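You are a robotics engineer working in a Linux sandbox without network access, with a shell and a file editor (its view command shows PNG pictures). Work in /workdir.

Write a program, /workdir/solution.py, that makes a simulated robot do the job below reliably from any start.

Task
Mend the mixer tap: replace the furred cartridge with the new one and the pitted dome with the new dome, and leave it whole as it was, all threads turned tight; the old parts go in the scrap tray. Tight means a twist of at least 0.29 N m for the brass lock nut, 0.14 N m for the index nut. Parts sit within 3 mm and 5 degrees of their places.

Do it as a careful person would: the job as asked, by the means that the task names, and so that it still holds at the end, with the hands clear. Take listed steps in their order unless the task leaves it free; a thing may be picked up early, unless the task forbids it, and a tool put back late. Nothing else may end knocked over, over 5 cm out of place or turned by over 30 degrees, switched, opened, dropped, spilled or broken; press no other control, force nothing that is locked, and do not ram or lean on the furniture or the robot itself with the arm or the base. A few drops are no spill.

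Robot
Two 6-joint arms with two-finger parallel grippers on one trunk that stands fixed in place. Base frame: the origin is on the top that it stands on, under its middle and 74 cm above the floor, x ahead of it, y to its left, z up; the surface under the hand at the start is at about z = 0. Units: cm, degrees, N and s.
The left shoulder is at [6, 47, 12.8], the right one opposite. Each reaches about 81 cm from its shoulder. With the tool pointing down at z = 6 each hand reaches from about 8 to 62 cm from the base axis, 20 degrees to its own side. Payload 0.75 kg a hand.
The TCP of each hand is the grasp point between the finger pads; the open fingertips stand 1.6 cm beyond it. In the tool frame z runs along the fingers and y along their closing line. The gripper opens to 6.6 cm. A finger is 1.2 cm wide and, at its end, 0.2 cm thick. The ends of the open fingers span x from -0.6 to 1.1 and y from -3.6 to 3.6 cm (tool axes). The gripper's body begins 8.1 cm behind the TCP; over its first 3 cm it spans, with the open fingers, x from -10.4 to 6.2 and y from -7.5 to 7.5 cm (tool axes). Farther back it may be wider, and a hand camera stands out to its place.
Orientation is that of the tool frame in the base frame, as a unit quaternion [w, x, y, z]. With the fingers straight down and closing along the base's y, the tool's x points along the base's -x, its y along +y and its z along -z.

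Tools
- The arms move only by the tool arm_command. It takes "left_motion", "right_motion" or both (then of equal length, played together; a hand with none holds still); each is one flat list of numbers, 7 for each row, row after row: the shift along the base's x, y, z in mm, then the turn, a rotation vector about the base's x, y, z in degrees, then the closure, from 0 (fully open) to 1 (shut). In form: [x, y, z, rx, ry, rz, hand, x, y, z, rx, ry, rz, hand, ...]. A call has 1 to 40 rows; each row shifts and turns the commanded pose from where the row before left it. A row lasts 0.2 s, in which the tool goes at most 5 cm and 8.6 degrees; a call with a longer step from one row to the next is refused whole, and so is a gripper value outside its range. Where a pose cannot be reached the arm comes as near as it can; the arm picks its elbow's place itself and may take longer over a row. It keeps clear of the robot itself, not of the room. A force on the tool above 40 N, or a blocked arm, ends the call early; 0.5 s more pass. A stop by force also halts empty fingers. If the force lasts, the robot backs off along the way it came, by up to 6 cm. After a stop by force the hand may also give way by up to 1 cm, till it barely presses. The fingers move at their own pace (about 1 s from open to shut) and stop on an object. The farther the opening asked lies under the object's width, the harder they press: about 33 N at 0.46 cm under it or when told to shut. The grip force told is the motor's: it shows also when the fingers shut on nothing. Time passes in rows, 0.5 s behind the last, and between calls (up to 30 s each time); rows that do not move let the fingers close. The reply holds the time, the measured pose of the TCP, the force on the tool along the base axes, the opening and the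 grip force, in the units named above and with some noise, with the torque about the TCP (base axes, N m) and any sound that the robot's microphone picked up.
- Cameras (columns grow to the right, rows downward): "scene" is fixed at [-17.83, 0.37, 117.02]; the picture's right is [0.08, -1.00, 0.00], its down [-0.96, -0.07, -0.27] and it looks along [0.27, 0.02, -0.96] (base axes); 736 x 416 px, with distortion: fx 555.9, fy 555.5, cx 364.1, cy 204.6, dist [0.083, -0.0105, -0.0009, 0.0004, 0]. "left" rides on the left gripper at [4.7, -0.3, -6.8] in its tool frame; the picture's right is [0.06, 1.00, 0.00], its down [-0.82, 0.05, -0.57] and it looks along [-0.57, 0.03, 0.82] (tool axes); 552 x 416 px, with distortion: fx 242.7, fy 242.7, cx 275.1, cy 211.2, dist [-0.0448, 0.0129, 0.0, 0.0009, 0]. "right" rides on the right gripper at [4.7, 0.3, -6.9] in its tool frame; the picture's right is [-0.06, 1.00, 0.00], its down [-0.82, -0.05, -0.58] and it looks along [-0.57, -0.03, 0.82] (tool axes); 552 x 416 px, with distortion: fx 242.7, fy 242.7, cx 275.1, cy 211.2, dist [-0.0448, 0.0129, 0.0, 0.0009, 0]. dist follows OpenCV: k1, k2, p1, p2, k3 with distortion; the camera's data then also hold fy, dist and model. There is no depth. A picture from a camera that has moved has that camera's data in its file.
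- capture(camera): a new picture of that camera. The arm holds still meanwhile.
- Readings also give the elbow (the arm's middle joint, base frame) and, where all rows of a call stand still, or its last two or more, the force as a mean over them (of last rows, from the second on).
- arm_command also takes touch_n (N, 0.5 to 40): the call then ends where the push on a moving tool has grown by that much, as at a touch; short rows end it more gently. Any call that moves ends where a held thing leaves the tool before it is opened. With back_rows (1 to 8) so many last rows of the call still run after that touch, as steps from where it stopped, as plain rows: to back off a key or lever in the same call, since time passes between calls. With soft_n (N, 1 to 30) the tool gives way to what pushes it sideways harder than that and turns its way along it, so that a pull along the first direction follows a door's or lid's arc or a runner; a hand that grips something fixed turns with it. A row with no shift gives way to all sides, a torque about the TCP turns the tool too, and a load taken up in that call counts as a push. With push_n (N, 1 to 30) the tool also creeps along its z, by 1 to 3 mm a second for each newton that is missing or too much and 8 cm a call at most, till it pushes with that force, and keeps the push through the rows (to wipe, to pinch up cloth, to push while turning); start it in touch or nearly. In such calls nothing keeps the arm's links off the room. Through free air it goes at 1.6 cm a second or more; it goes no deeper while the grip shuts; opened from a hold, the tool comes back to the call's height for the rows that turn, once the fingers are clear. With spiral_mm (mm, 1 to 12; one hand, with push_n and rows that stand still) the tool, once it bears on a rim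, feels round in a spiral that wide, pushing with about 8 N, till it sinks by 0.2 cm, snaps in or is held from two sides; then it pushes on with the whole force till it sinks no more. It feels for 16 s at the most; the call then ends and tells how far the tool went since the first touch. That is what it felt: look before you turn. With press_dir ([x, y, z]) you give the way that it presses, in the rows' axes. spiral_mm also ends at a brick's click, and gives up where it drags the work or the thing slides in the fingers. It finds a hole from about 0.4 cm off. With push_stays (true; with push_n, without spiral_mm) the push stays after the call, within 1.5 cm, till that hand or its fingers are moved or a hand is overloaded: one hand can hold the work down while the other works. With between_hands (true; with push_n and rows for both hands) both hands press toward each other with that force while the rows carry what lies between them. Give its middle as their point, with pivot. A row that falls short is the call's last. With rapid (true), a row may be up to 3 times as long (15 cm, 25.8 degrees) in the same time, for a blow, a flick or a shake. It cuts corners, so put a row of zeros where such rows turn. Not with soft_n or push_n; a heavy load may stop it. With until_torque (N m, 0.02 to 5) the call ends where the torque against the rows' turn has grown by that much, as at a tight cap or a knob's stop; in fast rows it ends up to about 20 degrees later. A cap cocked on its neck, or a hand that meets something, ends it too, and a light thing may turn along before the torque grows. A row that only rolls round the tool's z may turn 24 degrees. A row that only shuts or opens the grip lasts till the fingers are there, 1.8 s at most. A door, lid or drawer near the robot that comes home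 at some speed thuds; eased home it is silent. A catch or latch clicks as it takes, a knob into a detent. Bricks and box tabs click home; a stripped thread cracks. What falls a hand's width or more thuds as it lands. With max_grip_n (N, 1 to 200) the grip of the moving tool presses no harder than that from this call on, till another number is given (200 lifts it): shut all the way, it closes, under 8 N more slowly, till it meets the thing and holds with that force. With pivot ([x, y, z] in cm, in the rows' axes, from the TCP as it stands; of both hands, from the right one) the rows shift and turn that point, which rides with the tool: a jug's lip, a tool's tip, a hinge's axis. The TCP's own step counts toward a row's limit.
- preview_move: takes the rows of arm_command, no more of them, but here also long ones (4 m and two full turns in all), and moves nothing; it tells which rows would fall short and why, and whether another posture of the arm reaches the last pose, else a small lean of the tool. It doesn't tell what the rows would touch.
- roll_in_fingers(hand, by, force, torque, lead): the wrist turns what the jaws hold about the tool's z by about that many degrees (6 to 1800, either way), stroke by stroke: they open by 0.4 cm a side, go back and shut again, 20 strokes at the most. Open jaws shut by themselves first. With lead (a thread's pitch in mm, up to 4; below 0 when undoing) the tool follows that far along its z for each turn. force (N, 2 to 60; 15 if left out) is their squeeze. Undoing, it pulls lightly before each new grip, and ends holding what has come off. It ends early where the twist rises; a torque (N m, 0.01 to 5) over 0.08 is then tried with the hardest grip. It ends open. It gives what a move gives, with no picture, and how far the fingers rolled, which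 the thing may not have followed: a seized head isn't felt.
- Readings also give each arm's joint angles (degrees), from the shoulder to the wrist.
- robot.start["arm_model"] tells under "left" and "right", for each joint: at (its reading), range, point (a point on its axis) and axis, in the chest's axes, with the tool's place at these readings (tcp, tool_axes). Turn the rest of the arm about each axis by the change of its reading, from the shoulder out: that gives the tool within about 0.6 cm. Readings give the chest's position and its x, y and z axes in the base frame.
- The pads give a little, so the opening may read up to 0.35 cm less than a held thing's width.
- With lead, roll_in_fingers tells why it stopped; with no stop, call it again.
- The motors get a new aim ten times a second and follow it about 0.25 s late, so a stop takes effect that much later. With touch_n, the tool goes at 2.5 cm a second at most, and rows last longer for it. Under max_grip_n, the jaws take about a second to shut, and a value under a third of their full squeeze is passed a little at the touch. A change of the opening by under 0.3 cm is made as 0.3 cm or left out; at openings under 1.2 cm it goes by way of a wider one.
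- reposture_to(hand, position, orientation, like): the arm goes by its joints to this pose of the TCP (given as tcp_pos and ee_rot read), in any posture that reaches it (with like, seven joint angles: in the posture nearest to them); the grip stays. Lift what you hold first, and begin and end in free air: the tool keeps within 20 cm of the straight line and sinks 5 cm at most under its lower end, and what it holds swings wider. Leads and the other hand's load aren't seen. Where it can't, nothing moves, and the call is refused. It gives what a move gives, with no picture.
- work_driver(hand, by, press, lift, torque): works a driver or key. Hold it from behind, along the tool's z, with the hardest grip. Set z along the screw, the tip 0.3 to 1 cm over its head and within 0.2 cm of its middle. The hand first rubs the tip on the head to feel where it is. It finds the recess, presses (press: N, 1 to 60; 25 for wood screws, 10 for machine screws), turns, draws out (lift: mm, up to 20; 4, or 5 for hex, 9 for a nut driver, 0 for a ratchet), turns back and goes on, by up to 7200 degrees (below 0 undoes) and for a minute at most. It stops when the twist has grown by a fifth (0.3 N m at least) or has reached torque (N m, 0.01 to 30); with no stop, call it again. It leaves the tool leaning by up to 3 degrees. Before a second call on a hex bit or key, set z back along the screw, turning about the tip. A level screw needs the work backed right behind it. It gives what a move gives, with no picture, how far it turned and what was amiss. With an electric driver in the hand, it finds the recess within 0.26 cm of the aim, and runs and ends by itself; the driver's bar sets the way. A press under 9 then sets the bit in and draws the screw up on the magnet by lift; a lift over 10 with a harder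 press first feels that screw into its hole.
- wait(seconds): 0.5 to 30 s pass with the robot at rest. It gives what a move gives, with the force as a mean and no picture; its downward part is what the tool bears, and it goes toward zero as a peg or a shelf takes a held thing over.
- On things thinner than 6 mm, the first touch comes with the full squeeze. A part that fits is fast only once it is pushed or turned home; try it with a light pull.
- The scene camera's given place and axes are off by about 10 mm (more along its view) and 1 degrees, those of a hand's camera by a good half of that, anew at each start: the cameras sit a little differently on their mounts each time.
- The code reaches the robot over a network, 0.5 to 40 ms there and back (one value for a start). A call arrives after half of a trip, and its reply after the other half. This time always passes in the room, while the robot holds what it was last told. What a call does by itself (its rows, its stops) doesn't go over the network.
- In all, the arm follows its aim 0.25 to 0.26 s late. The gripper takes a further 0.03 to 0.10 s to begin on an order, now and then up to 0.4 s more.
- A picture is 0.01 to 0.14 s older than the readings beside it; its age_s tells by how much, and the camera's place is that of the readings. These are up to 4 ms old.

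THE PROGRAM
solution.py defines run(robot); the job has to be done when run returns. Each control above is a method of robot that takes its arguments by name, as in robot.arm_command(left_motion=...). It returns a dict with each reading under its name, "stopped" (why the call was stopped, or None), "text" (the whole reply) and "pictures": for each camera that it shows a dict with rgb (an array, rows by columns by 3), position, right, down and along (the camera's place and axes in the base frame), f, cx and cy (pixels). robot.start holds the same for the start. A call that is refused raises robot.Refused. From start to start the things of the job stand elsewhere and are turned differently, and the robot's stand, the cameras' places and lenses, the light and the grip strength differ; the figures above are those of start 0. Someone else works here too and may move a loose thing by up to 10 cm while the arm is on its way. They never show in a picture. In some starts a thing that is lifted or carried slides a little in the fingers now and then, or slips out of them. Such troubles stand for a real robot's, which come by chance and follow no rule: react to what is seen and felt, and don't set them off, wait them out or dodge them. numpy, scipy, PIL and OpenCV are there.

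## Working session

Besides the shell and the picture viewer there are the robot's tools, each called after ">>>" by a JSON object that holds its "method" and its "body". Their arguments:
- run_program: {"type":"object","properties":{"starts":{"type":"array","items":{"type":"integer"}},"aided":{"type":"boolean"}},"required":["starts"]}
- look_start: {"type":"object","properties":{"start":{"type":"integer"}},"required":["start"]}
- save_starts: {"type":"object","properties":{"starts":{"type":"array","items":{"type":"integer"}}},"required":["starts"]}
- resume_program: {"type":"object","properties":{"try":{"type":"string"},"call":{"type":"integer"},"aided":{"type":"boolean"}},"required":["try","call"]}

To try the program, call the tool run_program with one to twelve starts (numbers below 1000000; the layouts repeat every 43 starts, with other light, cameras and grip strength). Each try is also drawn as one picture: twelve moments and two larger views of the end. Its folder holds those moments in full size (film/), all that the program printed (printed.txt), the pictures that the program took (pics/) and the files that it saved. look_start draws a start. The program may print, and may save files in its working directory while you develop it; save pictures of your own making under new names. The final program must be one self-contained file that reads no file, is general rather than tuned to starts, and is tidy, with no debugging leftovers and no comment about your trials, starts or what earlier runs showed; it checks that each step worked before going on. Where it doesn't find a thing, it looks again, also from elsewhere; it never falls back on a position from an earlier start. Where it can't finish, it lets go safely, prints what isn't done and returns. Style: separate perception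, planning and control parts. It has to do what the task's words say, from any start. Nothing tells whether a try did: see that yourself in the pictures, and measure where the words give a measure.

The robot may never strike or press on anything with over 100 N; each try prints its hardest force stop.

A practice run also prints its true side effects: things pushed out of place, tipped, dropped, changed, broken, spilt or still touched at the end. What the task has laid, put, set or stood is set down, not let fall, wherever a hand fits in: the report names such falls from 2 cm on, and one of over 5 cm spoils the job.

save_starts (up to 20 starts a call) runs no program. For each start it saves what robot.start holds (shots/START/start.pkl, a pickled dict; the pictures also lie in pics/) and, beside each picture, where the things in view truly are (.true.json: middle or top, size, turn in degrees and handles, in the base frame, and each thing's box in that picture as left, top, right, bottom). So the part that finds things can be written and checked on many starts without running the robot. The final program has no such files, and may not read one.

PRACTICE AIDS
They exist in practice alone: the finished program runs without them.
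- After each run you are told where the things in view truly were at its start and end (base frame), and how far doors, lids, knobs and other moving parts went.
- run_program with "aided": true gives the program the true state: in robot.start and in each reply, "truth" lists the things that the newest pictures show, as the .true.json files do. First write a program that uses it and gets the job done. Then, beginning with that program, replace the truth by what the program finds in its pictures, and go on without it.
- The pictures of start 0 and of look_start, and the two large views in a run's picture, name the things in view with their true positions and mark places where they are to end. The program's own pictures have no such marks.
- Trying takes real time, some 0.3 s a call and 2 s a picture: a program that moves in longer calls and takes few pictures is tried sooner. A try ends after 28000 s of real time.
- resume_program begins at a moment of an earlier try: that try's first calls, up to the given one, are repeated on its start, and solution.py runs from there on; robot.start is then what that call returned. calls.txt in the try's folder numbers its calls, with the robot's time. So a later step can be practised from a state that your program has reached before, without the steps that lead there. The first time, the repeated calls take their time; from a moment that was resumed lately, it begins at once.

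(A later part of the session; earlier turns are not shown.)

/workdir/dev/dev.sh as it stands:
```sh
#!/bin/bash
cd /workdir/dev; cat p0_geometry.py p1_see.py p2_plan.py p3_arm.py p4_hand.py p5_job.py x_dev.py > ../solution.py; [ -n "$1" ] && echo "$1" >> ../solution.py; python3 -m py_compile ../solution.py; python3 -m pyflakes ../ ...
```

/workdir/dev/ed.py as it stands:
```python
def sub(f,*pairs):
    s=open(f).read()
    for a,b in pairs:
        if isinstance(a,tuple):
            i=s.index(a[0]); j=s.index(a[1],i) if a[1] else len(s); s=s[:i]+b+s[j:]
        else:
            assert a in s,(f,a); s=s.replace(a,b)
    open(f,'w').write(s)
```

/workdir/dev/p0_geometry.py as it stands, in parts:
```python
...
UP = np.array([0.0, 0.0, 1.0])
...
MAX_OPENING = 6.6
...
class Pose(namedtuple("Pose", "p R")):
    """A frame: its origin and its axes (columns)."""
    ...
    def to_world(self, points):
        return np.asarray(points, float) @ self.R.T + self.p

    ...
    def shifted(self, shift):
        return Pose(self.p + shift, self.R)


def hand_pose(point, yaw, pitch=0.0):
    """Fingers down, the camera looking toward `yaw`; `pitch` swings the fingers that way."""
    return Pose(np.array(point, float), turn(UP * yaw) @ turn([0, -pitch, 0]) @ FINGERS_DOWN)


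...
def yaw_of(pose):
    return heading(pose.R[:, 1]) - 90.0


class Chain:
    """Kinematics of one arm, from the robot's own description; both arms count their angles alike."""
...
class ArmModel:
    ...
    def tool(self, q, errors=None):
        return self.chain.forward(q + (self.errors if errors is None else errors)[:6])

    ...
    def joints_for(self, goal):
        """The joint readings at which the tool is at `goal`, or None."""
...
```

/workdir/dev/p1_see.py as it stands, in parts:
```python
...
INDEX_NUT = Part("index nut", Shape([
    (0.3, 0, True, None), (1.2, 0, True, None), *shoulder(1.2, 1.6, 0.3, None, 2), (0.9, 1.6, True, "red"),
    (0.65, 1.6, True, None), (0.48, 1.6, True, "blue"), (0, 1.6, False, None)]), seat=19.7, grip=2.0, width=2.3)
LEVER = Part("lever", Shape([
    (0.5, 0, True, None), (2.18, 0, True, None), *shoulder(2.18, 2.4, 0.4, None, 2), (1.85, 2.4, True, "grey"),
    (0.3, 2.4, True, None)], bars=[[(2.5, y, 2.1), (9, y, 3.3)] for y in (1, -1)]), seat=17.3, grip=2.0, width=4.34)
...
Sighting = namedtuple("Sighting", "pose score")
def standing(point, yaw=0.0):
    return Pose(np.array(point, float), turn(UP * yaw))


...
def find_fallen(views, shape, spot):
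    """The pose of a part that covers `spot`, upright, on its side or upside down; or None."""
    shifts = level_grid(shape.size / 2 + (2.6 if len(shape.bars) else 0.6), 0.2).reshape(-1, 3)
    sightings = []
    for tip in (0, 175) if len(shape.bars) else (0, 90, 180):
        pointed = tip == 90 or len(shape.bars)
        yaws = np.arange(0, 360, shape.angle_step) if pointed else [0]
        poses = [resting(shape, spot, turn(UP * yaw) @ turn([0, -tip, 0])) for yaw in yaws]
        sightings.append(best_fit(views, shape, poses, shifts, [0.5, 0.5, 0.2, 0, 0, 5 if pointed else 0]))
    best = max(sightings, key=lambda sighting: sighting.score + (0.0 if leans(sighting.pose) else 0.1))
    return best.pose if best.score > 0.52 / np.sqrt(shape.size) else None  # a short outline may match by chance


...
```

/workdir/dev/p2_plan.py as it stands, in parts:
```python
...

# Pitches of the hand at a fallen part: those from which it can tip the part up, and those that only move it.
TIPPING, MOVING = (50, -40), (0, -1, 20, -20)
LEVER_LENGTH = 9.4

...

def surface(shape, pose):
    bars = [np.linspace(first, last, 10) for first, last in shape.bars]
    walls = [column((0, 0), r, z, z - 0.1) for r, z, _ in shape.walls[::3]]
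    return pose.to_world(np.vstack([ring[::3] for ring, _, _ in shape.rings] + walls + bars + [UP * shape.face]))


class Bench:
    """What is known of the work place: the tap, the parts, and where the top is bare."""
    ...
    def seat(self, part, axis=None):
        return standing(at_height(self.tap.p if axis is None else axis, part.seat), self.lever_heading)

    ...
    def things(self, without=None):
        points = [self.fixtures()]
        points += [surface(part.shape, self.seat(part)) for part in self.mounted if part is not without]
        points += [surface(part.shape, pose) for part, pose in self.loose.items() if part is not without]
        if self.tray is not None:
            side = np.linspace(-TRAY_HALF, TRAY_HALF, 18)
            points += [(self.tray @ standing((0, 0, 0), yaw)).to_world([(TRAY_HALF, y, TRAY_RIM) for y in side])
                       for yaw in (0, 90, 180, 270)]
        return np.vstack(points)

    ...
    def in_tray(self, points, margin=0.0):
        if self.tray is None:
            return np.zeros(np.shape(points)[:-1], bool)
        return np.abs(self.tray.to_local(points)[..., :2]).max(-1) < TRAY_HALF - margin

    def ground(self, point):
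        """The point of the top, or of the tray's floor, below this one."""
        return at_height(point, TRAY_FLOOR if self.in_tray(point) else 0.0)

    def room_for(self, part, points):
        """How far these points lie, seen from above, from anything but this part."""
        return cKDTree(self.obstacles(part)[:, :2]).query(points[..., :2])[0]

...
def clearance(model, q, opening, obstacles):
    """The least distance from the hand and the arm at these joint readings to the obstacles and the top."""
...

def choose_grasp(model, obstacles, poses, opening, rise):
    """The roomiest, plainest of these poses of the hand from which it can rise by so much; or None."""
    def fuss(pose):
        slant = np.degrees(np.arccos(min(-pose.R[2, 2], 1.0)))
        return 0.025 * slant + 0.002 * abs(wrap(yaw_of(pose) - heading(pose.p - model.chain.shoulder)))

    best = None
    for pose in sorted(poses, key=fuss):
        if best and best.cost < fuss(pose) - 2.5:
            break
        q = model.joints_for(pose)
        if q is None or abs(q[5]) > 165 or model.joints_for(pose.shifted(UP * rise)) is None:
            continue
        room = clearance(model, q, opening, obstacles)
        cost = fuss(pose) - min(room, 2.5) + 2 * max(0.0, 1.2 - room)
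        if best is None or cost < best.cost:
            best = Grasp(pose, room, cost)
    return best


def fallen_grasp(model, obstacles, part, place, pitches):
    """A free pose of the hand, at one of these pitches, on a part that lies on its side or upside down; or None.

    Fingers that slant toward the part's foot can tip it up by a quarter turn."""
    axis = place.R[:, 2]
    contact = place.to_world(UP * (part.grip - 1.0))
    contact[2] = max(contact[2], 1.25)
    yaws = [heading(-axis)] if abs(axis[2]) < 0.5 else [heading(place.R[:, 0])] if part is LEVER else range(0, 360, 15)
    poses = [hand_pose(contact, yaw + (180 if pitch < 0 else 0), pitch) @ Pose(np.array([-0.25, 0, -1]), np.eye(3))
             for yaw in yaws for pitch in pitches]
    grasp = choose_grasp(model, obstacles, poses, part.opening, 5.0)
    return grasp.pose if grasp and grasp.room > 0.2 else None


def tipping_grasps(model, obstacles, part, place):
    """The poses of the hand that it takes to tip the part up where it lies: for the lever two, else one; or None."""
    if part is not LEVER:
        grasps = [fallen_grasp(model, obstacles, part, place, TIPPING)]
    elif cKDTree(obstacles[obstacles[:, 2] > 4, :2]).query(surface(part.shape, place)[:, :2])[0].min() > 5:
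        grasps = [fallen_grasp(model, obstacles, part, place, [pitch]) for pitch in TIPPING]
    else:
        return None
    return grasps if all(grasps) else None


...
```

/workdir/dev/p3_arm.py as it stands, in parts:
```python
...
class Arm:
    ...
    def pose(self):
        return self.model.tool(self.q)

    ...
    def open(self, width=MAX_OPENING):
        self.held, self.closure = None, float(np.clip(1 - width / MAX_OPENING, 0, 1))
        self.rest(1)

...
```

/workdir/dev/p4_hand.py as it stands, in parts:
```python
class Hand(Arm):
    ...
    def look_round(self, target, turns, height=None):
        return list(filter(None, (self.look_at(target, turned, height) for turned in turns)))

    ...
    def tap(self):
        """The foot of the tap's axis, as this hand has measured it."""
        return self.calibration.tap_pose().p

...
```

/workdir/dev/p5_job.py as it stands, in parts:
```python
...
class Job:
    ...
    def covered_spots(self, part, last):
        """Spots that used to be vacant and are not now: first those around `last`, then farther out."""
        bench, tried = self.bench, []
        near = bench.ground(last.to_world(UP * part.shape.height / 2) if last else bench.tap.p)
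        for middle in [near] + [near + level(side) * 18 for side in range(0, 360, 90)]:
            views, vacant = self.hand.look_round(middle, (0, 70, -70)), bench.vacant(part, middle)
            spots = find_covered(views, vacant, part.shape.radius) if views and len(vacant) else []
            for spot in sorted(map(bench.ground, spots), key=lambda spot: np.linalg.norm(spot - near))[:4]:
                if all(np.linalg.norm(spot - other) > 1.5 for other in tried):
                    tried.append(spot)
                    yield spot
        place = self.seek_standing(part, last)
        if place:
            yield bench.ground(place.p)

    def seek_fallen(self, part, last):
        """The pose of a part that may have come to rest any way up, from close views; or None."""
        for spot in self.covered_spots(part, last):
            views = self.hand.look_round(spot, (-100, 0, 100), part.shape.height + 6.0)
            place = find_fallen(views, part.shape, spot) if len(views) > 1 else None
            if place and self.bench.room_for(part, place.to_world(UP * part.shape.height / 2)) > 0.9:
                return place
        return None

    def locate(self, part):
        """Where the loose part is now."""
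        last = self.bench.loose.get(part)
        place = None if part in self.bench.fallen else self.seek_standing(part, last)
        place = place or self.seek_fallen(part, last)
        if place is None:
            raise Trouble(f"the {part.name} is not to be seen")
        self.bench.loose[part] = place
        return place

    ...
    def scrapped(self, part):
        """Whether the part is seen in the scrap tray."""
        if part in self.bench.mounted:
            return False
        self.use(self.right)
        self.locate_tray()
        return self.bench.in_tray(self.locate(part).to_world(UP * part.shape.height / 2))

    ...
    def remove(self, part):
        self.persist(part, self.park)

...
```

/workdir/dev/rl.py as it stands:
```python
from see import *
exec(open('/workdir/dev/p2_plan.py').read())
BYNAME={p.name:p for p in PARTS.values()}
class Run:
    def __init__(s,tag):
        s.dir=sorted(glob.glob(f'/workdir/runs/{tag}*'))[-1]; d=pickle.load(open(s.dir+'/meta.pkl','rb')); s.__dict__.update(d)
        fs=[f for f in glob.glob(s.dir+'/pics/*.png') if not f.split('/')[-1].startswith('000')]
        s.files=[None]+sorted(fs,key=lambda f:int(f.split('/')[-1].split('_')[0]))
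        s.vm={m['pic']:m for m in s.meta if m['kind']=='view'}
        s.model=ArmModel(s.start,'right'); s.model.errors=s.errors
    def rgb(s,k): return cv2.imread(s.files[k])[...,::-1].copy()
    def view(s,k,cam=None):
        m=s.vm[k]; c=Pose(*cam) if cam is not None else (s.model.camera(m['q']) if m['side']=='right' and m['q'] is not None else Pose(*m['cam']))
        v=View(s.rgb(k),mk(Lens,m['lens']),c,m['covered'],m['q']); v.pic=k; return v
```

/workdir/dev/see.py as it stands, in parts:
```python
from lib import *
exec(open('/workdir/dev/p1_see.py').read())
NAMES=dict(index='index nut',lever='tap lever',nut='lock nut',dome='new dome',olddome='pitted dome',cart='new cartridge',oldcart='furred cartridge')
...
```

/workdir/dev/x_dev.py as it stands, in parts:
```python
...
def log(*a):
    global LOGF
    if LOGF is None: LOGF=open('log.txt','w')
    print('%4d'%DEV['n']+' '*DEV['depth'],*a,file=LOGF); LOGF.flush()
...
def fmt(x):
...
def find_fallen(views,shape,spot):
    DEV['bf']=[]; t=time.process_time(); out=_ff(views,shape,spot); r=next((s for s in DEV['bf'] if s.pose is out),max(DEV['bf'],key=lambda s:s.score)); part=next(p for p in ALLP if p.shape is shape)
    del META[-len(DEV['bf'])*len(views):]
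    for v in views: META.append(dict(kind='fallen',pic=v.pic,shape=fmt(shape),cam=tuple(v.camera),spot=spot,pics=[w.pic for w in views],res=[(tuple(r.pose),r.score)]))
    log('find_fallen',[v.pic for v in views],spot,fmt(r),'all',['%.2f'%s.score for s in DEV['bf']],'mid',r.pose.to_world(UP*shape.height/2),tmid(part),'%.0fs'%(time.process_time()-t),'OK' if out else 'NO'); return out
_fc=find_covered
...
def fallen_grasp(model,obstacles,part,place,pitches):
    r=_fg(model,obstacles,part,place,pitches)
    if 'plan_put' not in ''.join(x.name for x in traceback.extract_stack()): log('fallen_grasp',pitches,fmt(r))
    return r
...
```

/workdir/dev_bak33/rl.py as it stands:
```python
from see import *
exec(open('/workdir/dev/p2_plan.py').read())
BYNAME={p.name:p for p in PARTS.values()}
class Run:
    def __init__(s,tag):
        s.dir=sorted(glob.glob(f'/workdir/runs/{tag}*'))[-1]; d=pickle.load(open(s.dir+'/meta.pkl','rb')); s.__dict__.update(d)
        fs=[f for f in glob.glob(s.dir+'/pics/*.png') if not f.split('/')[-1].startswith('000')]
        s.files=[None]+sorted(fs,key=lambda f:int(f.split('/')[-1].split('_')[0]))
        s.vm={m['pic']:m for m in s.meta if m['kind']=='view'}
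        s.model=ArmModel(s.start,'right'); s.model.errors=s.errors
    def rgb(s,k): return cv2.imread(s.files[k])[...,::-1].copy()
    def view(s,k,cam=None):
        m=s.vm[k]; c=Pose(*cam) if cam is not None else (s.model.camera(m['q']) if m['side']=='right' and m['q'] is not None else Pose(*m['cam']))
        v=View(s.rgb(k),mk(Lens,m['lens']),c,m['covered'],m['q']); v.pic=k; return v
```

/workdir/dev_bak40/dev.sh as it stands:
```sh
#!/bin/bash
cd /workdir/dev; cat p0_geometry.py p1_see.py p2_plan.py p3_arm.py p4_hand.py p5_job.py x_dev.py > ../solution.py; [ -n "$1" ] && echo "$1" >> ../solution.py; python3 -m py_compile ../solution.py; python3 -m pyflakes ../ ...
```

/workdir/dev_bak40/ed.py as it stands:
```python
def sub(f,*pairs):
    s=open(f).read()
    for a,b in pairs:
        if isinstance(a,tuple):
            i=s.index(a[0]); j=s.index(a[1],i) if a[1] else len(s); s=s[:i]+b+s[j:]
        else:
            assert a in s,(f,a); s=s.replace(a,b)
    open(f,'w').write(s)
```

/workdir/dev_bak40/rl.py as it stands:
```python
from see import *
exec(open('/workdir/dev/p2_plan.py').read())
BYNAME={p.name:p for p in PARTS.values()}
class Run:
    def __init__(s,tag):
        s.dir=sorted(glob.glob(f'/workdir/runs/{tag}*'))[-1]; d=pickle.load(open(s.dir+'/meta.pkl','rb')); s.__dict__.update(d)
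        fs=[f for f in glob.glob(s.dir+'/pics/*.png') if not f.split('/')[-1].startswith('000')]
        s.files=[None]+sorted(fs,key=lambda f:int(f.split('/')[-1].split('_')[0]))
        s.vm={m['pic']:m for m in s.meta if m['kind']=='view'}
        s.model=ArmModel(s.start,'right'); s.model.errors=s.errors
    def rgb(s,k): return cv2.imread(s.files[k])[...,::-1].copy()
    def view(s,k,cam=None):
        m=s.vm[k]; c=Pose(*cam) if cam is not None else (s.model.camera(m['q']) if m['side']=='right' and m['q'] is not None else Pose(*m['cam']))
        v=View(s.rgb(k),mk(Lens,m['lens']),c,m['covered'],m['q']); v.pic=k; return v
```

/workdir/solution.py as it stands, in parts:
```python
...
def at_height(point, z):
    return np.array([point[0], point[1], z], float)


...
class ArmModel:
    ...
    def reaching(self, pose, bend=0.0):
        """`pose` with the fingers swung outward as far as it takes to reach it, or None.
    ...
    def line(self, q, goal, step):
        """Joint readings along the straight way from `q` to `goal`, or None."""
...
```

```bash
cd /workdir/dev && cp -r /workdir/dev /workdir/dev_bak43 && cat > e45.py <<'EOF'
from ed import sub
sub('p2_plan.py',
 ('''# Pitches of the hand at a fallen part: those from which it can tip the part up, and those that only move it.
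TIPPING, MOVING = (50, -40), (0, -1, 20, -20)
''','''# Turns and pitches of the hand at a fallen part: those from which it can tip the part up, and those that only move it.
TIPPING, MOVING = [(0, 50), (180, -40)], list(itertools.product((0, 180), (0, 20, -20, 35, -35)))
'''),
 ('''        if self.tray is not None:
            side =''','''        if LEVER in self.mounted:  # the hand rises straight up, so it must not get under the bar
            points += [surface(LEVER.shape, self.seat(LEVER).shifted(-UP * z)) for z in (3, 6, 9)]
        if self.tray is not None:
            side ='''),
 ('''def fallen_grasp(model, obstacles, part, place, pitches):
    """A free pose of the hand, at one of these pitches, on''','''def fallen_grasp(model, obstacles, part, place, attitudes):
    """A free pose of the hand, in one of these attitudes, on'''),
 ('''    poses = [hand_pose(contact, yaw + (180 if pitch < 0 else 0), pitch) @ Pose(np.array([-0.25, 0, -1]), np.eye(3))
             for yaw in yaws for pitch in pitches]''','''    poses = [hand_pose(contact, yaw + turned, pitch) @ Pose(np.array([-0.25, 0, -1]), np.eye(3))
             for yaw in yaws for turned, pitch in attitudes]'''),
 ('''place, [pitch]) for pitch in TIPPING]''','''place, [attitude]) for attitude in TIPPING]'''),
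 ('''        if q is not None and np.linalg.norm((pose.p - model.chain.shoulder)[:2]) > 14 \\
                and clearance(model, q, MAX_OPENING, obstacles) > 2:
            return pose
''','''        easy = q is not None and q[2] > Chain.BENT_ELBOW and np.linalg.norm((pose.p - model.chain.shoulder)[:2]) > 14
        if easy and clearance(model, q, MAX_OPENING, obstacles) > 2:
            return pose
'''))
sub('p1_see.py',
 ('''    """The pose of a part that covers `spot`, upright, on its side or upside down; or None."""''',
  '''    """The best sighting of a part that covers `spot`, upright, on its side or upside down.

    Its score is weighted with the part's size, since a short outline may match by chance."""'''),
 ('''    return best.pose if best.score > 0.52 / np.sqrt(shape.size) else None  # a short outline may match by chance
''','''    return Sighting(best.pose, best.score * np.sqrt(shape.size))
'''))
sub('p5_job.py',
 (('''        for spot in self.covered_spots(part, last):''','''    def locate(self, part):'''),
  '''        best = Sighting(None, 0.38)
        for spot in self.covered_spots(part, last):
            views = self.hand.look_round(spot, (-100, 0, 100), part.shape.height + 6.0)
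            seen = find_fallen(views, part.shape, spot) if len(views) > 1 else best
            if seen.score > best.score and self.bench.room_for(part, middle_of(part, seen.pose)) > 0.9:
                best = seen
            if best.score > 0.52:
                break
        return best.pose

'''),
 ('''near = bench.ground(last.to_world(UP * part.shape.height / 2) if last else bench.tap.p)''','''near = bench.ground(middle_of(part, last) if last else bench.tap.p)'''),
 ('''self.bench.in_tray(self.locate(part).to_world(UP * part.shape.height / 2))''','''self.bench.in_tray(middle_of(part, self.locate(part)))'''))
sub('p2_plan.py',
 ('''def surface(shape, pose):''','''def middle_of(part, pose):
    return pose.to_world(UP * part.shape.height / 2)


def surface(shape, pose):'''))
sub('x_dev.py',
 ("r=next((s for s in DEV['bf'] if s.pose is out),max(DEV['bf'],key=lambda s:s.score))","r=out"),
 ("'OK' if out else 'NO'","'OK' if out.score>0.52 else 'WEAK' if out.score>0.38 else 'NO'"),
 ("log('fallen_grasp',pitches,fmt(r))","log('fallen_grasp',len(pitches),fmt(r))"))
EOF
python3 e45.py && ./dev.sh && grep -n "437\|43[0-9] " /workdir/runs/042_start0/steps.txt | head -20; cat see.py | head -40
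```

```text
341:430 r look_at/look/picture/rest [22.3   5.27 12.01] j6 -111 F [ -4.4 -10.1  -1.9] tw 0.08 w 6.08 lag [ 0.15  0.24 -2.77  0.36  1.08  0.83]
342:432 r look_at/go/glide/travel [22.41  5.58 22.36] j6 -118 F [-0.1  1.1 -3. ] tw -0.06 w 6.08 lag [-0.41 -2.07 -0.84  0.37 -0.13 -0.5 ]
343:433 r look_at/go/glide/travel [16.46 10.67 24.24] j6 -4 F [-0.8 -8.9 -4. ] tw 0.07 w 6.08 lag [ 0.21 -0.23 -1.77 -0.3   0.47  0.53]
344:434 r look_at/go/glide/travel [16.51 10.27  7.72] j6 -5 F [-1.1 -8.   0. ] tw -0.07 w 6.08 lag [ 0.19 -0.49 -1.14 -0.07  0.27 -0.49]
345:435 r look_at/look/picture/rest [16.52 10.27  7.72] j6 -5 F [-2.  -8.3 -0.4] tw -0.03 w 6.08 lag [ 0.2  -0.49 -1.14 -0.07  0.28 -0.49]
346:437 r look_at/go/glide/travel [16.52 10.35 22.81] j6 -5 F [ 0.4 -0.1 -4.1] tw -0.05 w 6.08 lag [ 0.19 -1.71 -2.42 -0.07  0.97 -0.19]
347:438 r look_at/go/glide/travel [20.98 11.64 24.37] j6 -4 F [ -2.6 -12.8  -6.1] tw 0.03 w 6.08 lag [-0.23  0.26 -2.87  0.11  0.69  0.31]
348:439 r look_at/go/glide/travel [20.87 11.87  7.46] j6 -5 F [0.1 1.9 3.5] tw -0.08 w 6.08 lag [ 0.1  -0.53 -0.21 -0.04  0.12 -0.37]
from lib import *
exec(open('/workdir/dev/p1_see.py').read())
NAMES=dict(index='index nut',lever='tap lever',nut='lock nut',dome='new dome',olddome='pitted dome',cart='new cartridge',oldcart='furred cartridge')
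def view_of(p,m): return View(p['rgb'],m.lens,p['cam'],finger_shadows(m.lens,m.mount(),p['w']))
def overlay(v,shape,pose,size=420,col=(0,255,255)):
    _,px,n=drawn(v,shape,pose); lo,hi=px.min(0),px.max(0); c=(lo+hi)/2; s=size/((hi-lo).max()*1.25+6)
    M=np.array([[s,0,size/2-s*c[0]],[0,s,size/2-s*c[1]]]); im=cv2.warpAffine(np.clip(v.rgb*(.6+.4/255*v.open[...,None])*1.15,0,255).astype(np.uint8),M,(size,size),flags=cv2.INTER_CUBIC)
    for q in px@M[:,:2].T+M[:,2]: cv2.circle(im,(int(q[0]*8),int(q[1]*8)),9,col,-1,cv2.LINE_AA,3)
    return im
def true_pose(p,X,key):
    for t in p['truth'] or []:
        if NAMES[key] in t['name']:
            s=np.array([6,-47,0.]); a=heading(X['tap']-s)-heading(np.array([19,-5,0])-s); c=np.array([*t['centre'][:2],t['foot_top_z'][0]],float); yaw=t['yaw']+270
            if key=='lever': c-=level(yaw)*3.45
            return Pose(turn(UP*a)@(c-s)+s,turn(UP*(yaw+a)))
PARTS=dict(index=INDEX_NUT,lever=LEVER,nut=LOCK_NUT,dome=NEW_DOME,olddome=OLD_DOME,cart=NEW_CARTRIDGE,oldcart=OLD_CARTRIDGE)
SHAPES={k:p.shape for k,p in PARTS.items()}
```

```bash
cd /workdir/dev && grep -m1 TAP /workdir/runs/042_start0/log.txt | cut -c1-200; cat > t12.py <<'EOF'
from rl import *
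R=Run('042_start0'); m=R.model
import re
L=[l for l in open(R.dir+'/log.txt') if 'TAP' in l][0]
yaw=float(re.search(r'\]/(-?\d+)',L).group(1)); lh=float(re.search(r'lever (\S+)',L).group(1))
b=Bench(); b.tap=standing(R.tap,yaw); b.lever_heading=lh; b.mounted.remove(INDEX_NUT)
qs=[v['q'] for v in R.vm.values() if v['q'] is not None and np.linalg.norm(v['tool'][0]-[16.52,10.27,7.72])<0.2]
q=qs[0]; P=m.tool(q); print(P.p,yaw_of(P),q)
new=b.things(); old=new[:len(new)-3*len(surface(LEVER.shape,b.seat(LEVER)))]
for z in (0,2,4,6,8,10,12,14):
    qq=m.joints_for(P.shifted(UP*z)); print(z,round(clearance(m,qq,6.08,old),2),round(clearance(m,qq,6.08,new),2),np.round(qq[2]))
EOF
python3 t12.py
```

```text
  66 TAP [19.02 -5.2   0.  ]/1 true [19. -5.  0.] lever 120.8 tray [ 26.64 -38.26   0.  ]/90 [26.5, -38.0, 1.3] [('new cartridge', array([ 7.46, -9.31, -0.07]), [7.4, -9.0, 5.0]), ('new dome', array([
[16.52 10.27  7.72] 79.66349012701573 [77.73 49.   41.27  4.51 85.47 -4.6 ]
0 1.89 0.2 41.0
2 0.96 0.37 37.0
4 0.29 0.29 31.0
6 0.45 0.45 22.0Traceback (most recent call last):
  File "/workdir/dev/t12.py", line 11, in <module>
    qq=m.joints_for(P.shifted(UP*z)); print(z,round(clearance(m,qq,6.08,old),2),round(clearance(m,qq,6.08,new),2),np.round(qq[2]))
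                                                    ~~~~~~~~~^^^^^^^^^^^^^^^
  File "<string>", line 178, in clearance
TypeError: unsupported operand type(s) for +: 'NoneType' and 'float'
```

```bash
cd /workdir/dev && cat > e46.py <<'EOF'
from ed import sub
sub('p2_plan.py',
 ('''def choose_grasp(model''','''def room_on_way_up(model, pose, opening, obstacles):
    """The least clearance at this pose and on the way from it up to the height of crossings."""
    q, above = model.joints_for(pose), model.reaching(Pose(at_height(pose.p, max(pose.p[2], 24.0)), pose.R))
    path = above and model.line(q, above, 2.5)
    return min(clearance(model, joints, opening, obstacles) for joints in [q, *path]) if path else -np.inf


def choose_grasp(model'''),
 ('''    return grasp.pose if grasp and grasp.room > 0.2 else None''',
  '''    return grasp.pose if grasp and room_on_way_up(model, grasp.pose, part.opening, obstacles) > 0.2 else None'''),
 ('''        if easy and clearance(model, q, MAX_OPENING, obstacles) > 2:''','''        if easy and room_on_way_up(model, pose, MAX_OPENING, obstacles) > 2:'''))
EOF
python3 e46.py && ./dev.sh 'DROP=("index nut","lever","pitted dome","lock nut","furred cartridge"); DROP2=("new cartridge","lock nut","new dome","lever","index nut")'; tail -1 ../solution.py
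```

```text
DROP=("index nut","lever","pitted dome","lock nut","furred cartridge"); DROP2=("new cartridge","lock nut","new dome","lever","index nut")
```

>>> {"method": "run_program", "body": {"starts": [0,12,13,20,23,36,1,7], "aided": true}}

```text
start 0: the program ran to its end; ended at 933 s after 645 calls; force stops 0; side effects: none; picture: runs/043_start0/film.png
truly, at the start (base frame, cm): new cartridge middle [7.4, -9.0, 5.0], turned -125.0 degrees; new dome middle [33.2, -14.1, 2.2], turned -94.0 degrees; tap lever middle [17.3, -2.0, 19.0], turned -150.0 degrees; index nut middle [19.0, -5.0, 20.5], turned -150.0 degrees; pitted dome middle [19.0, -5.0, 15.1], turned -150.0 degrees; mixer scrap top [26.5, -38.0, 0.4], turned -91.0 degrees; tap leaflet middle [41.9, 30.2, 13.3], turned -86.0 degrees; scrap tray middle [26.5, -38.0, 1.3], turned -91.0 degrees; large float middle [0.0, -29.0, 1.3], turned -79.0 degrees
truly, at the end (base frame, cm): new cartridge middle [7.4, -9.0, 5.0], turned -125.0 degrees; new dome middle [33.2, -14.1, 2.2], turned -94.0 degrees; tap lever middle [46.1, -24.6, 1.8], turned -1.0 degrees; index nut middle [15.9, -23.7, 0.8], turned 15.0 degrees; furred cartridge middle [19.0, -5.0, 15.6], turned -150.0 degrees; pitted dome middle [19.0, -5.0, 15.1], turned -150.0 degrees; mixer scrap top [26.5, -38.0, 0.4], turned -91.0 degrees; tap leaflet middle [41.9, 30.2, 13.3], turned -86.0 degrees; large float middle [0.0, -29.0, 1.3], turned -79.0 degrees; small float middle [-8.0, -65.0, 1.1], turned -7.0 degrees
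Test drop; trying again.
Test drop; trying again.
The part left the fingers; trying again.
A pose is out of reach; trying again.
A pose is out of reach; trying again.
Stopped: a pose is out of reach. Not done: taking off the lever, scrapping the pitted dome, taking off the lock nut, scrapping the furred cartridge, fitting the new cartridge, tightening the lock nut, fitting the new dome, fitting the lever, tightening the index nut, checking the scrap tray.
In bringing the hand clear: a pose is out of reach.

start 12: the program ran to its end; ended at 2242 s after 1906 calls; force stops 0; side effects: none; picture: runs/043_start12/film.png
truly, at the start (base frame, cm): new cartridge middle [19.9, -21.7, 5.0], turned -28.0 degrees; new dome middle [41.1, -22.1, 2.2], turned 114.0 degrees; tap lever middle [27.3, -2.0, 19.0], turned -150.0 degrees; index nut middle [29.0, -5.0, 20.5], turned -150.0 degrees; pitted dome middle [29.0, -5.0, 15.1], turned -150.0 degrees; mixer scrap top [24.1, -38.1, 0.4], turned -68.0 degrees; scrap tray middle [24.1, -38.1, 1.3], turned -68.0 degrees; large float middle [10.0, -29.0, 1.3], turned -79.0 degrees; tap leaflet middle [50.6, 15.5, 13.3], turned -88.0 degrees
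truly, at the end (base frame, cm): new dome middle [29.1, -4.9, 15.1], turned 148.0 degrees; tap lever middle [27.3, -2.0, 19.0], turned -151.0 degrees; index nut middle [29.0, -5.0, 20.5], turned 86.0 degrees; furred cartridge middle [25.7, -34.1, 5.4], turned -120.0 degrees; pitted dome middle [23.0, -40.9, 2.6], turned -150.0 degrees; mixer scrap top [24.1, -38.1, 0.4], turned -68.0 degrees; scrap tray middle [24.1, -38.1, 1.3], turned -68.0 degrees; large float middle [10.0, -29.0, 1.3], turned -79.0 degrees; tap leaflet middle [50.6, 15.5, 13.3], turned -88.0 degrees
The part left the fingers; trying again.
Test drop; trying again.
Test drop; trying again.
The part left the fingers; trying again.
Test drop; trying again.
Test drop; trying again.
The part left the fingers; trying again.
The part left the fingers; trying again.
Test drop; trying again.
Test drop; trying again.
Test drop; trying again.
The lock nut is tightened to about 0.46 N m.
Test drop; trying again.
Test drop; trying again.
Test drop; trying again.
The index nut is tightened to about 0.25 N m.
The tap is mended.

start 13: the program ran to its end; ended at 1000 s after 714 calls; force stops 0; side effects: none; picture: runs/043_start13/film.png
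truly, at the start (base frame, cm): new cartridge middle [32.0, 10.9, 5.0], turned 52.0 degrees; new dome middle [18.8, -0.1, 2.2], turned -117.0 degrees; tap lever middle [32.3, -2.0, 19.0], turned -150.0 degrees; index nut middle [34.0, -5.0, 20.5], turned -150.0 degrees; pitted dome middle [34.0, -5.0, 15.1], turned -150.0 degrees; mixer scrap top [40.9, -22.5, 0.4], turned -82.0 degrees; scrap tray middle [40.9, -22.5, 1.3], turned -82.0 degrees; tap leaflet middle [52.3, 33.4, 13.3], turned -110.0 degrees; large float middle [15.0, -29.0, 1.3], turned -79.0 degrees
truly, at the end (base frame, cm): new cartridge middle [32.0, 10.9, 5.0], turned 52.0 degrees; new dome middle [18.8, -0.1, 2.2], turned -117.0 degrees; tap lever middle [32.3, -2.0, 19.0], turned -150.0 degrees; index nut middle [83.2, 10.2, 1.2], turned -146.0 degrees; pitted dome middle [34.0, -5.0, 15.1], turned -150.0 degrees; mixer scrap top [40.9, -22.5, 0.4], turned -82.0 degrees; tap leaflet middle [52.3, 33.4, 13.3], turned -110.0 degrees; large float middle [15.0, -29.0, 1.3], turned -79.0 degrees
Test drop; trying again.
The index nut is not to be seen; trying again.
The index nut is not to be seen; trying again.
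The index nut is not to be seen; trying again.
Stopped: the index nut is not to be seen. Not done: taking off the index nut, taking off the lever, scrapping the pitted dome, taking off the lock nut, scrapping the furred cartridge, fitting the new cartridge, tightening the lock nut, fitting the new dome, fitting the lever, tightening the index nut, checking the scrap tray.

start 20: the program ran to its end; ended at 606 s after 393 calls; force stops 0; side effects: none; picture: runs/043_start20/film.png
truly, at the start (base frame, cm): new cartridge middle [20.1, -18.5, 5.0], turned 63.0 degrees; new dome middle [18.0, 5.0, 2.2], turned 131.0 degrees; tap lever middle [27.3, -2.0, 19.0], turned -150.0 degrees; index nut middle [29.0, -5.0, 20.5], turned -150.0 degrees; pitted dome middle [29.0, -5.0, 15.1], turned -150.0 degrees; mixer scrap top [37.1, -32.2, 0.4], turned -85.0 degrees; scrap tray middle [37.1, -32.2, 1.3], turned -85.0 degrees; large float middle [10.0, -29.0, 1.3], turned -79.0 degrees
truly, at the end (base frame, cm): new cartridge middle [20.1, -18.5, 5.0], turned 63.0 degrees; new dome middle [18.0, 5.0, 2.2], turned 131.0 degrees; tap lever middle [27.3, -2.0, 19.0], turned -150.0 degrees; index nut middle [35.6, -24.3, 1.2], turned -98.0 degrees; pitted dome middle [29.0, -5.0, 15.1], turned -150.0 degrees; mixer scrap top [37.2, -32.6, 0.4], turned -85.0 degrees; scrap tray middle [37.2, -32.6, 1.3], turned -85.0 degrees; large float middle [10.0, -29.0, 1.3], turned -79.0 degrees
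Test drop; trying again.
The index nut has fallen over and can't be stood up; trying again.
The index nut has fallen over and can't be stood up; trying again.
The index nut has fallen over and can't be stood up; trying again.
Stopped: the index nut has fallen over and can't be stood up. Not done: taking off the index nut, taking off the lever, scrapping the pitted dome, taking off the lock nut, scrapping the furred cartridge, fitting the new cartridge, tightening the lock nut, fitting the new dome, fitting the lever, tightening the index nut, checking the scrap tray.

start 23: the program ran to its end; ended at 890 s after 642 calls; force stops 1, the hardest at 40 N; side effects: none; picture: runs/043_start23/film.png
truly, at the start (base frame, cm): new cartridge middle [29.8, -6.6, 5.0], turned -49.0 degrees; new dome middle [13.4, 13.9, 2.2], turned 172.0 degrees; tap lever middle [17.3, 3.0, 19.0], turned -150.0 degrees; index nut middle [19.0, 0.0, 20.5], turned -150.0 degrees; pitted dome middle [19.0, 0.0, 15.1], turned -150.0 degrees; mixer scrap top [26.6, -19.9, 0.4], turned -115.0 degrees; scrap tray middle [26.6, -19.9, 1.3], turned -115.0 degrees; tap leaflet middle [43.9, 36.0, 13.3], turned -109.0 degrees; large float middle [0.0, -24.0, 1.3], turned -79.0 degrees
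truly, at the end (base frame, cm): new cartridge middle [29.8, -6.6, 5.0], turned -49.0 degrees; new dome middle [13.4, 13.9, 2.2], turned 172.0 degrees; tap lever middle [6.1, 11.7, 1.7], turned 66.0 degrees; index nut middle [10.3, -17.3, 0.8], turned 32.0 degrees; furred cartridge middle [19.0, 0.0, 15.6], turned -150.0 degrees; pitted dome middle [19.0, 0.0, 15.1], turned -104.0 degrees; mixer scrap top [26.6, -19.9, 0.4], turned -115.0 degrees; tap leaflet middle [43.9, 36.0, 13.3], turned -109.0 degrees; easing oil cap middle [61.0, -58.0, 15.2], turned -103.0 degrees; tap grease lid middle [59.0, -45.0, 4.2], turned -86.0 degrees; easing oil can middle [61.0, -58.0, 8.0], turned -103.0 degrees
Test drop; trying again.
Test drop; trying again.
The robot refused a move (row 8 steps farther than a row can; nothing moved); trying again.
The arm was stopped on its way; trying again.
The robot refused a move (row 1 steps farther than a row can; nothing moved); trying again.
Stopped: the robot refused a move (row 1 steps farther than a row can; nothing moved). Not done: taking off the lever, scrapping the pitted dome, taking off the lock nut, scrapping the furred cartridge, fitting the new cartridge, tightening the lock nut, fitting the new dome, fitting the lever, tightening the index nut, checking the scrap tray.

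start 36: the program ran to its end; ended at 937 s after 770 calls; force stops 0; side effects: mixer worn was dropped, not set down; picture: runs/043_start36/film.png
truly, at the start (base frame, cm): new cartridge middle [24.1, -12.5, 5.0], turned -162.0 degrees; new dome middle [41.9, -0.7, 2.2], turned -167.0 degrees; tap lever middle [17.3, 3.0, 19.0], turned -150.0 degrees; index nut middle [19.0, 0.0, 20.5], turned -150.0 degrees; pitted dome middle [19.0, 0.0, 15.1], turned -150.0 degrees; mixer scrap top [13.2, -26.3, 0.4], turned -76.0 degrees; tap leaflet middle [40.1, 38.6, 13.3], turned -103.0 degrees; scrap tray middle [13.2, -26.3, 1.3], turned -76.0 degrees; tap grease lid middle [59.0, -45.0, 4.2], turned -86.0 degrees; large float middle [0.0, -24.0, 1.3], turned -79.0 degrees
truly, at the end (base frame, cm): new cartridge middle [24.1, -12.5, 5.0], turned -162.0 degrees; new dome middle [41.9, -0.7, 2.2], turned -167.0 degrees; brass lock nut middle [31.5, -35.5, 1.7], turned -43.0 degrees; tap lever middle [32.7, -24.4, 1.7], turned 94.0 degrees; index nut middle [36.2, -13.7, 0.8], turned 3.0 degrees; furred cartridge middle [17.2, 37.1, 1.8], turned -81.0 degrees; pitted dome middle [11.6, -28.8, 2.6], turned -163.0 degrees; tap leaflet middle [40.1, 38.6, 13.3], turned -103.0 degrees; easing oil cap middle [61.0, -58.0, 15.2], turned -103.0 degrees; tap grease lid middle [59.0, -45.0, 4.2], turned -86.0 degrees; easing oil can middle [61.0, -58.0, 8.0], turned -103.0 degrees; scrap tray middle [13.2, -26.3, 1.3], turned -76.0 degrees; tap grease tub middle [59.0, -45.0, 2.4], turned -86.0 degrees
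Test drop; trying again.
Test drop; trying again.
Test drop; trying again.
Test drop; trying again.
Test drop; trying again.
The fingers don't hold the furred cartridge; trying again.
The fingers don't hold the furred cartridge; trying again.
The fingers don't hold the furred cartridge; trying again.
Stopped: the fingers don't hold the furred cartridge. Not done: scrapping the furred cartridge, fitting the new cartridge, tightening the lock nut, fitting the new dome, fitting the lever, tightening the index nut, checking the scrap tray.

start 1: the program ran to its end; ended at 1805 s after 1622 calls; force stops 0; side effects: none; picture: runs/043_start1/film.png
truly, at the start (base frame, cm): new cartridge middle [30.6, 12.4, 5.0], turned 169.0 degrees; new dome middle [37.1, -9.6, 2.2], turned -168.0 degrees; tap lever middle [22.3, 3.0, 19.0], turned -150.0 degrees; index nut middle [24.0, 0.0, 20.5], turned -150.0 degrees; pitted dome middle [24.0, 0.0, 15.1], turned -150.0 degrees; mixer scrap top [25.5, -28.1, 0.4], turned -77.0 degrees; tap leaflet middle [40.4, 41.1, 13.3], turned -85.0 degrees; scrap tray middle [25.5, -28.1, 1.3], turned -77.0 degrees; large float middle [5.0, -24.0, 1.3], turned -79.0 degrees
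truly, at the end (base frame, cm): new cartridge middle [24.0, 0.0, 15.6], turned 132.0 degrees; new dome middle [24.1, 0.1, 15.1], turned -159.0 degrees; tap lever middle [22.3, 3.0, 19.0], turned -150.0 degrees; index nut middle [24.0, 0.0, 20.5], turned 149.0 degrees; furred cartridge middle [27.7, -24.5, 5.4], turned 150.0 degrees; pitted dome middle [23.8, -30.7, 2.6], turned -145.0 degrees; mixer scrap top [25.5, -28.1, 0.4], turned -77.0 degrees; tap leaflet middle [40.4, 41.1, 13.3], turned -85.0 degrees; scrap tray middle [25.5, -28.1, 1.3], turned -77.0 degrees; easing oil cap middle [66.0, -58.0, 15.2], turned -103.0 degrees
Test drop; trying again.
Test drop; trying again.
Test drop; trying again.
Test drop; trying again.
Test drop; trying again.
Test drop; trying again.
Test drop; trying again.
The lock nut is tightened to about 0.71 N m.
Test drop; trying again.
Test drop; trying again.
Test drop; trying again.
The index nut is tightened to about 0.23 N m.
The tap is mended.

start 7: the program ran to its end; ended at 2200 s after 1829 calls; force stops 0; side effects: none; picture: runs/043_start7/film.png
truly, at the start (base frame, cm): new cartridge middle [36.4, -11.4, 5.0], turned -41.0 degrees; new dome middle [15.1, -7.0, 2.2], turned 72.0 degrees; tap lever middle [22.3, 3.0, 19.0], turned -150.0 degrees; index nut middle [24.0, 0.0, 20.5], turned -150.0 degrees; pitted dome middle [24.0, 0.0, 15.1], turned -150.0 degrees; mixer scrap top [22.5, -31.9, 0.4], turned -125.0 degrees; scrap tray middle [22.5, -31.9, 1.3], turned -125.0 degrees; large float middle [5.0, -24.0, 1.3], turned -79.0 degrees
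truly, at the end (base frame, cm): new dome middle [24.0, 0.0, 15.1], turned -57.0 degrees; tap lever middle [22.2, 2.9, 19.0], turned -149.0 degrees; index nut middle [24.0, 0.0, 20.5], turned 117.0 degrees; furred cartridge middle [21.6, -27.6, 5.4], turned -140.0 degrees; pitted dome middle [22.9, -35.0, 2.6], turned 154.0 degrees; mixer scrap top [22.5, -31.9, 0.4], turned -125.0 degrees; scrap tray middle [22.5, -31.9, 1.3], turned -125.0 degrees; easing oil cap middle [66.0, -58.0, 15.2], turned -103.0 degrees
Test drop; trying again.
Test drop; trying again.
Test drop; trying again.
Test drop; trying again.
Test drop; trying again.
Test drop; trying again.
Test drop; trying again.
The lock nut is tightened to about 0.66 N m.
Test drop; trying again.
Test drop; trying again.
Test drop; trying again.
The index nut is tightened to about 0.26 N m.
The tap is mended.
```

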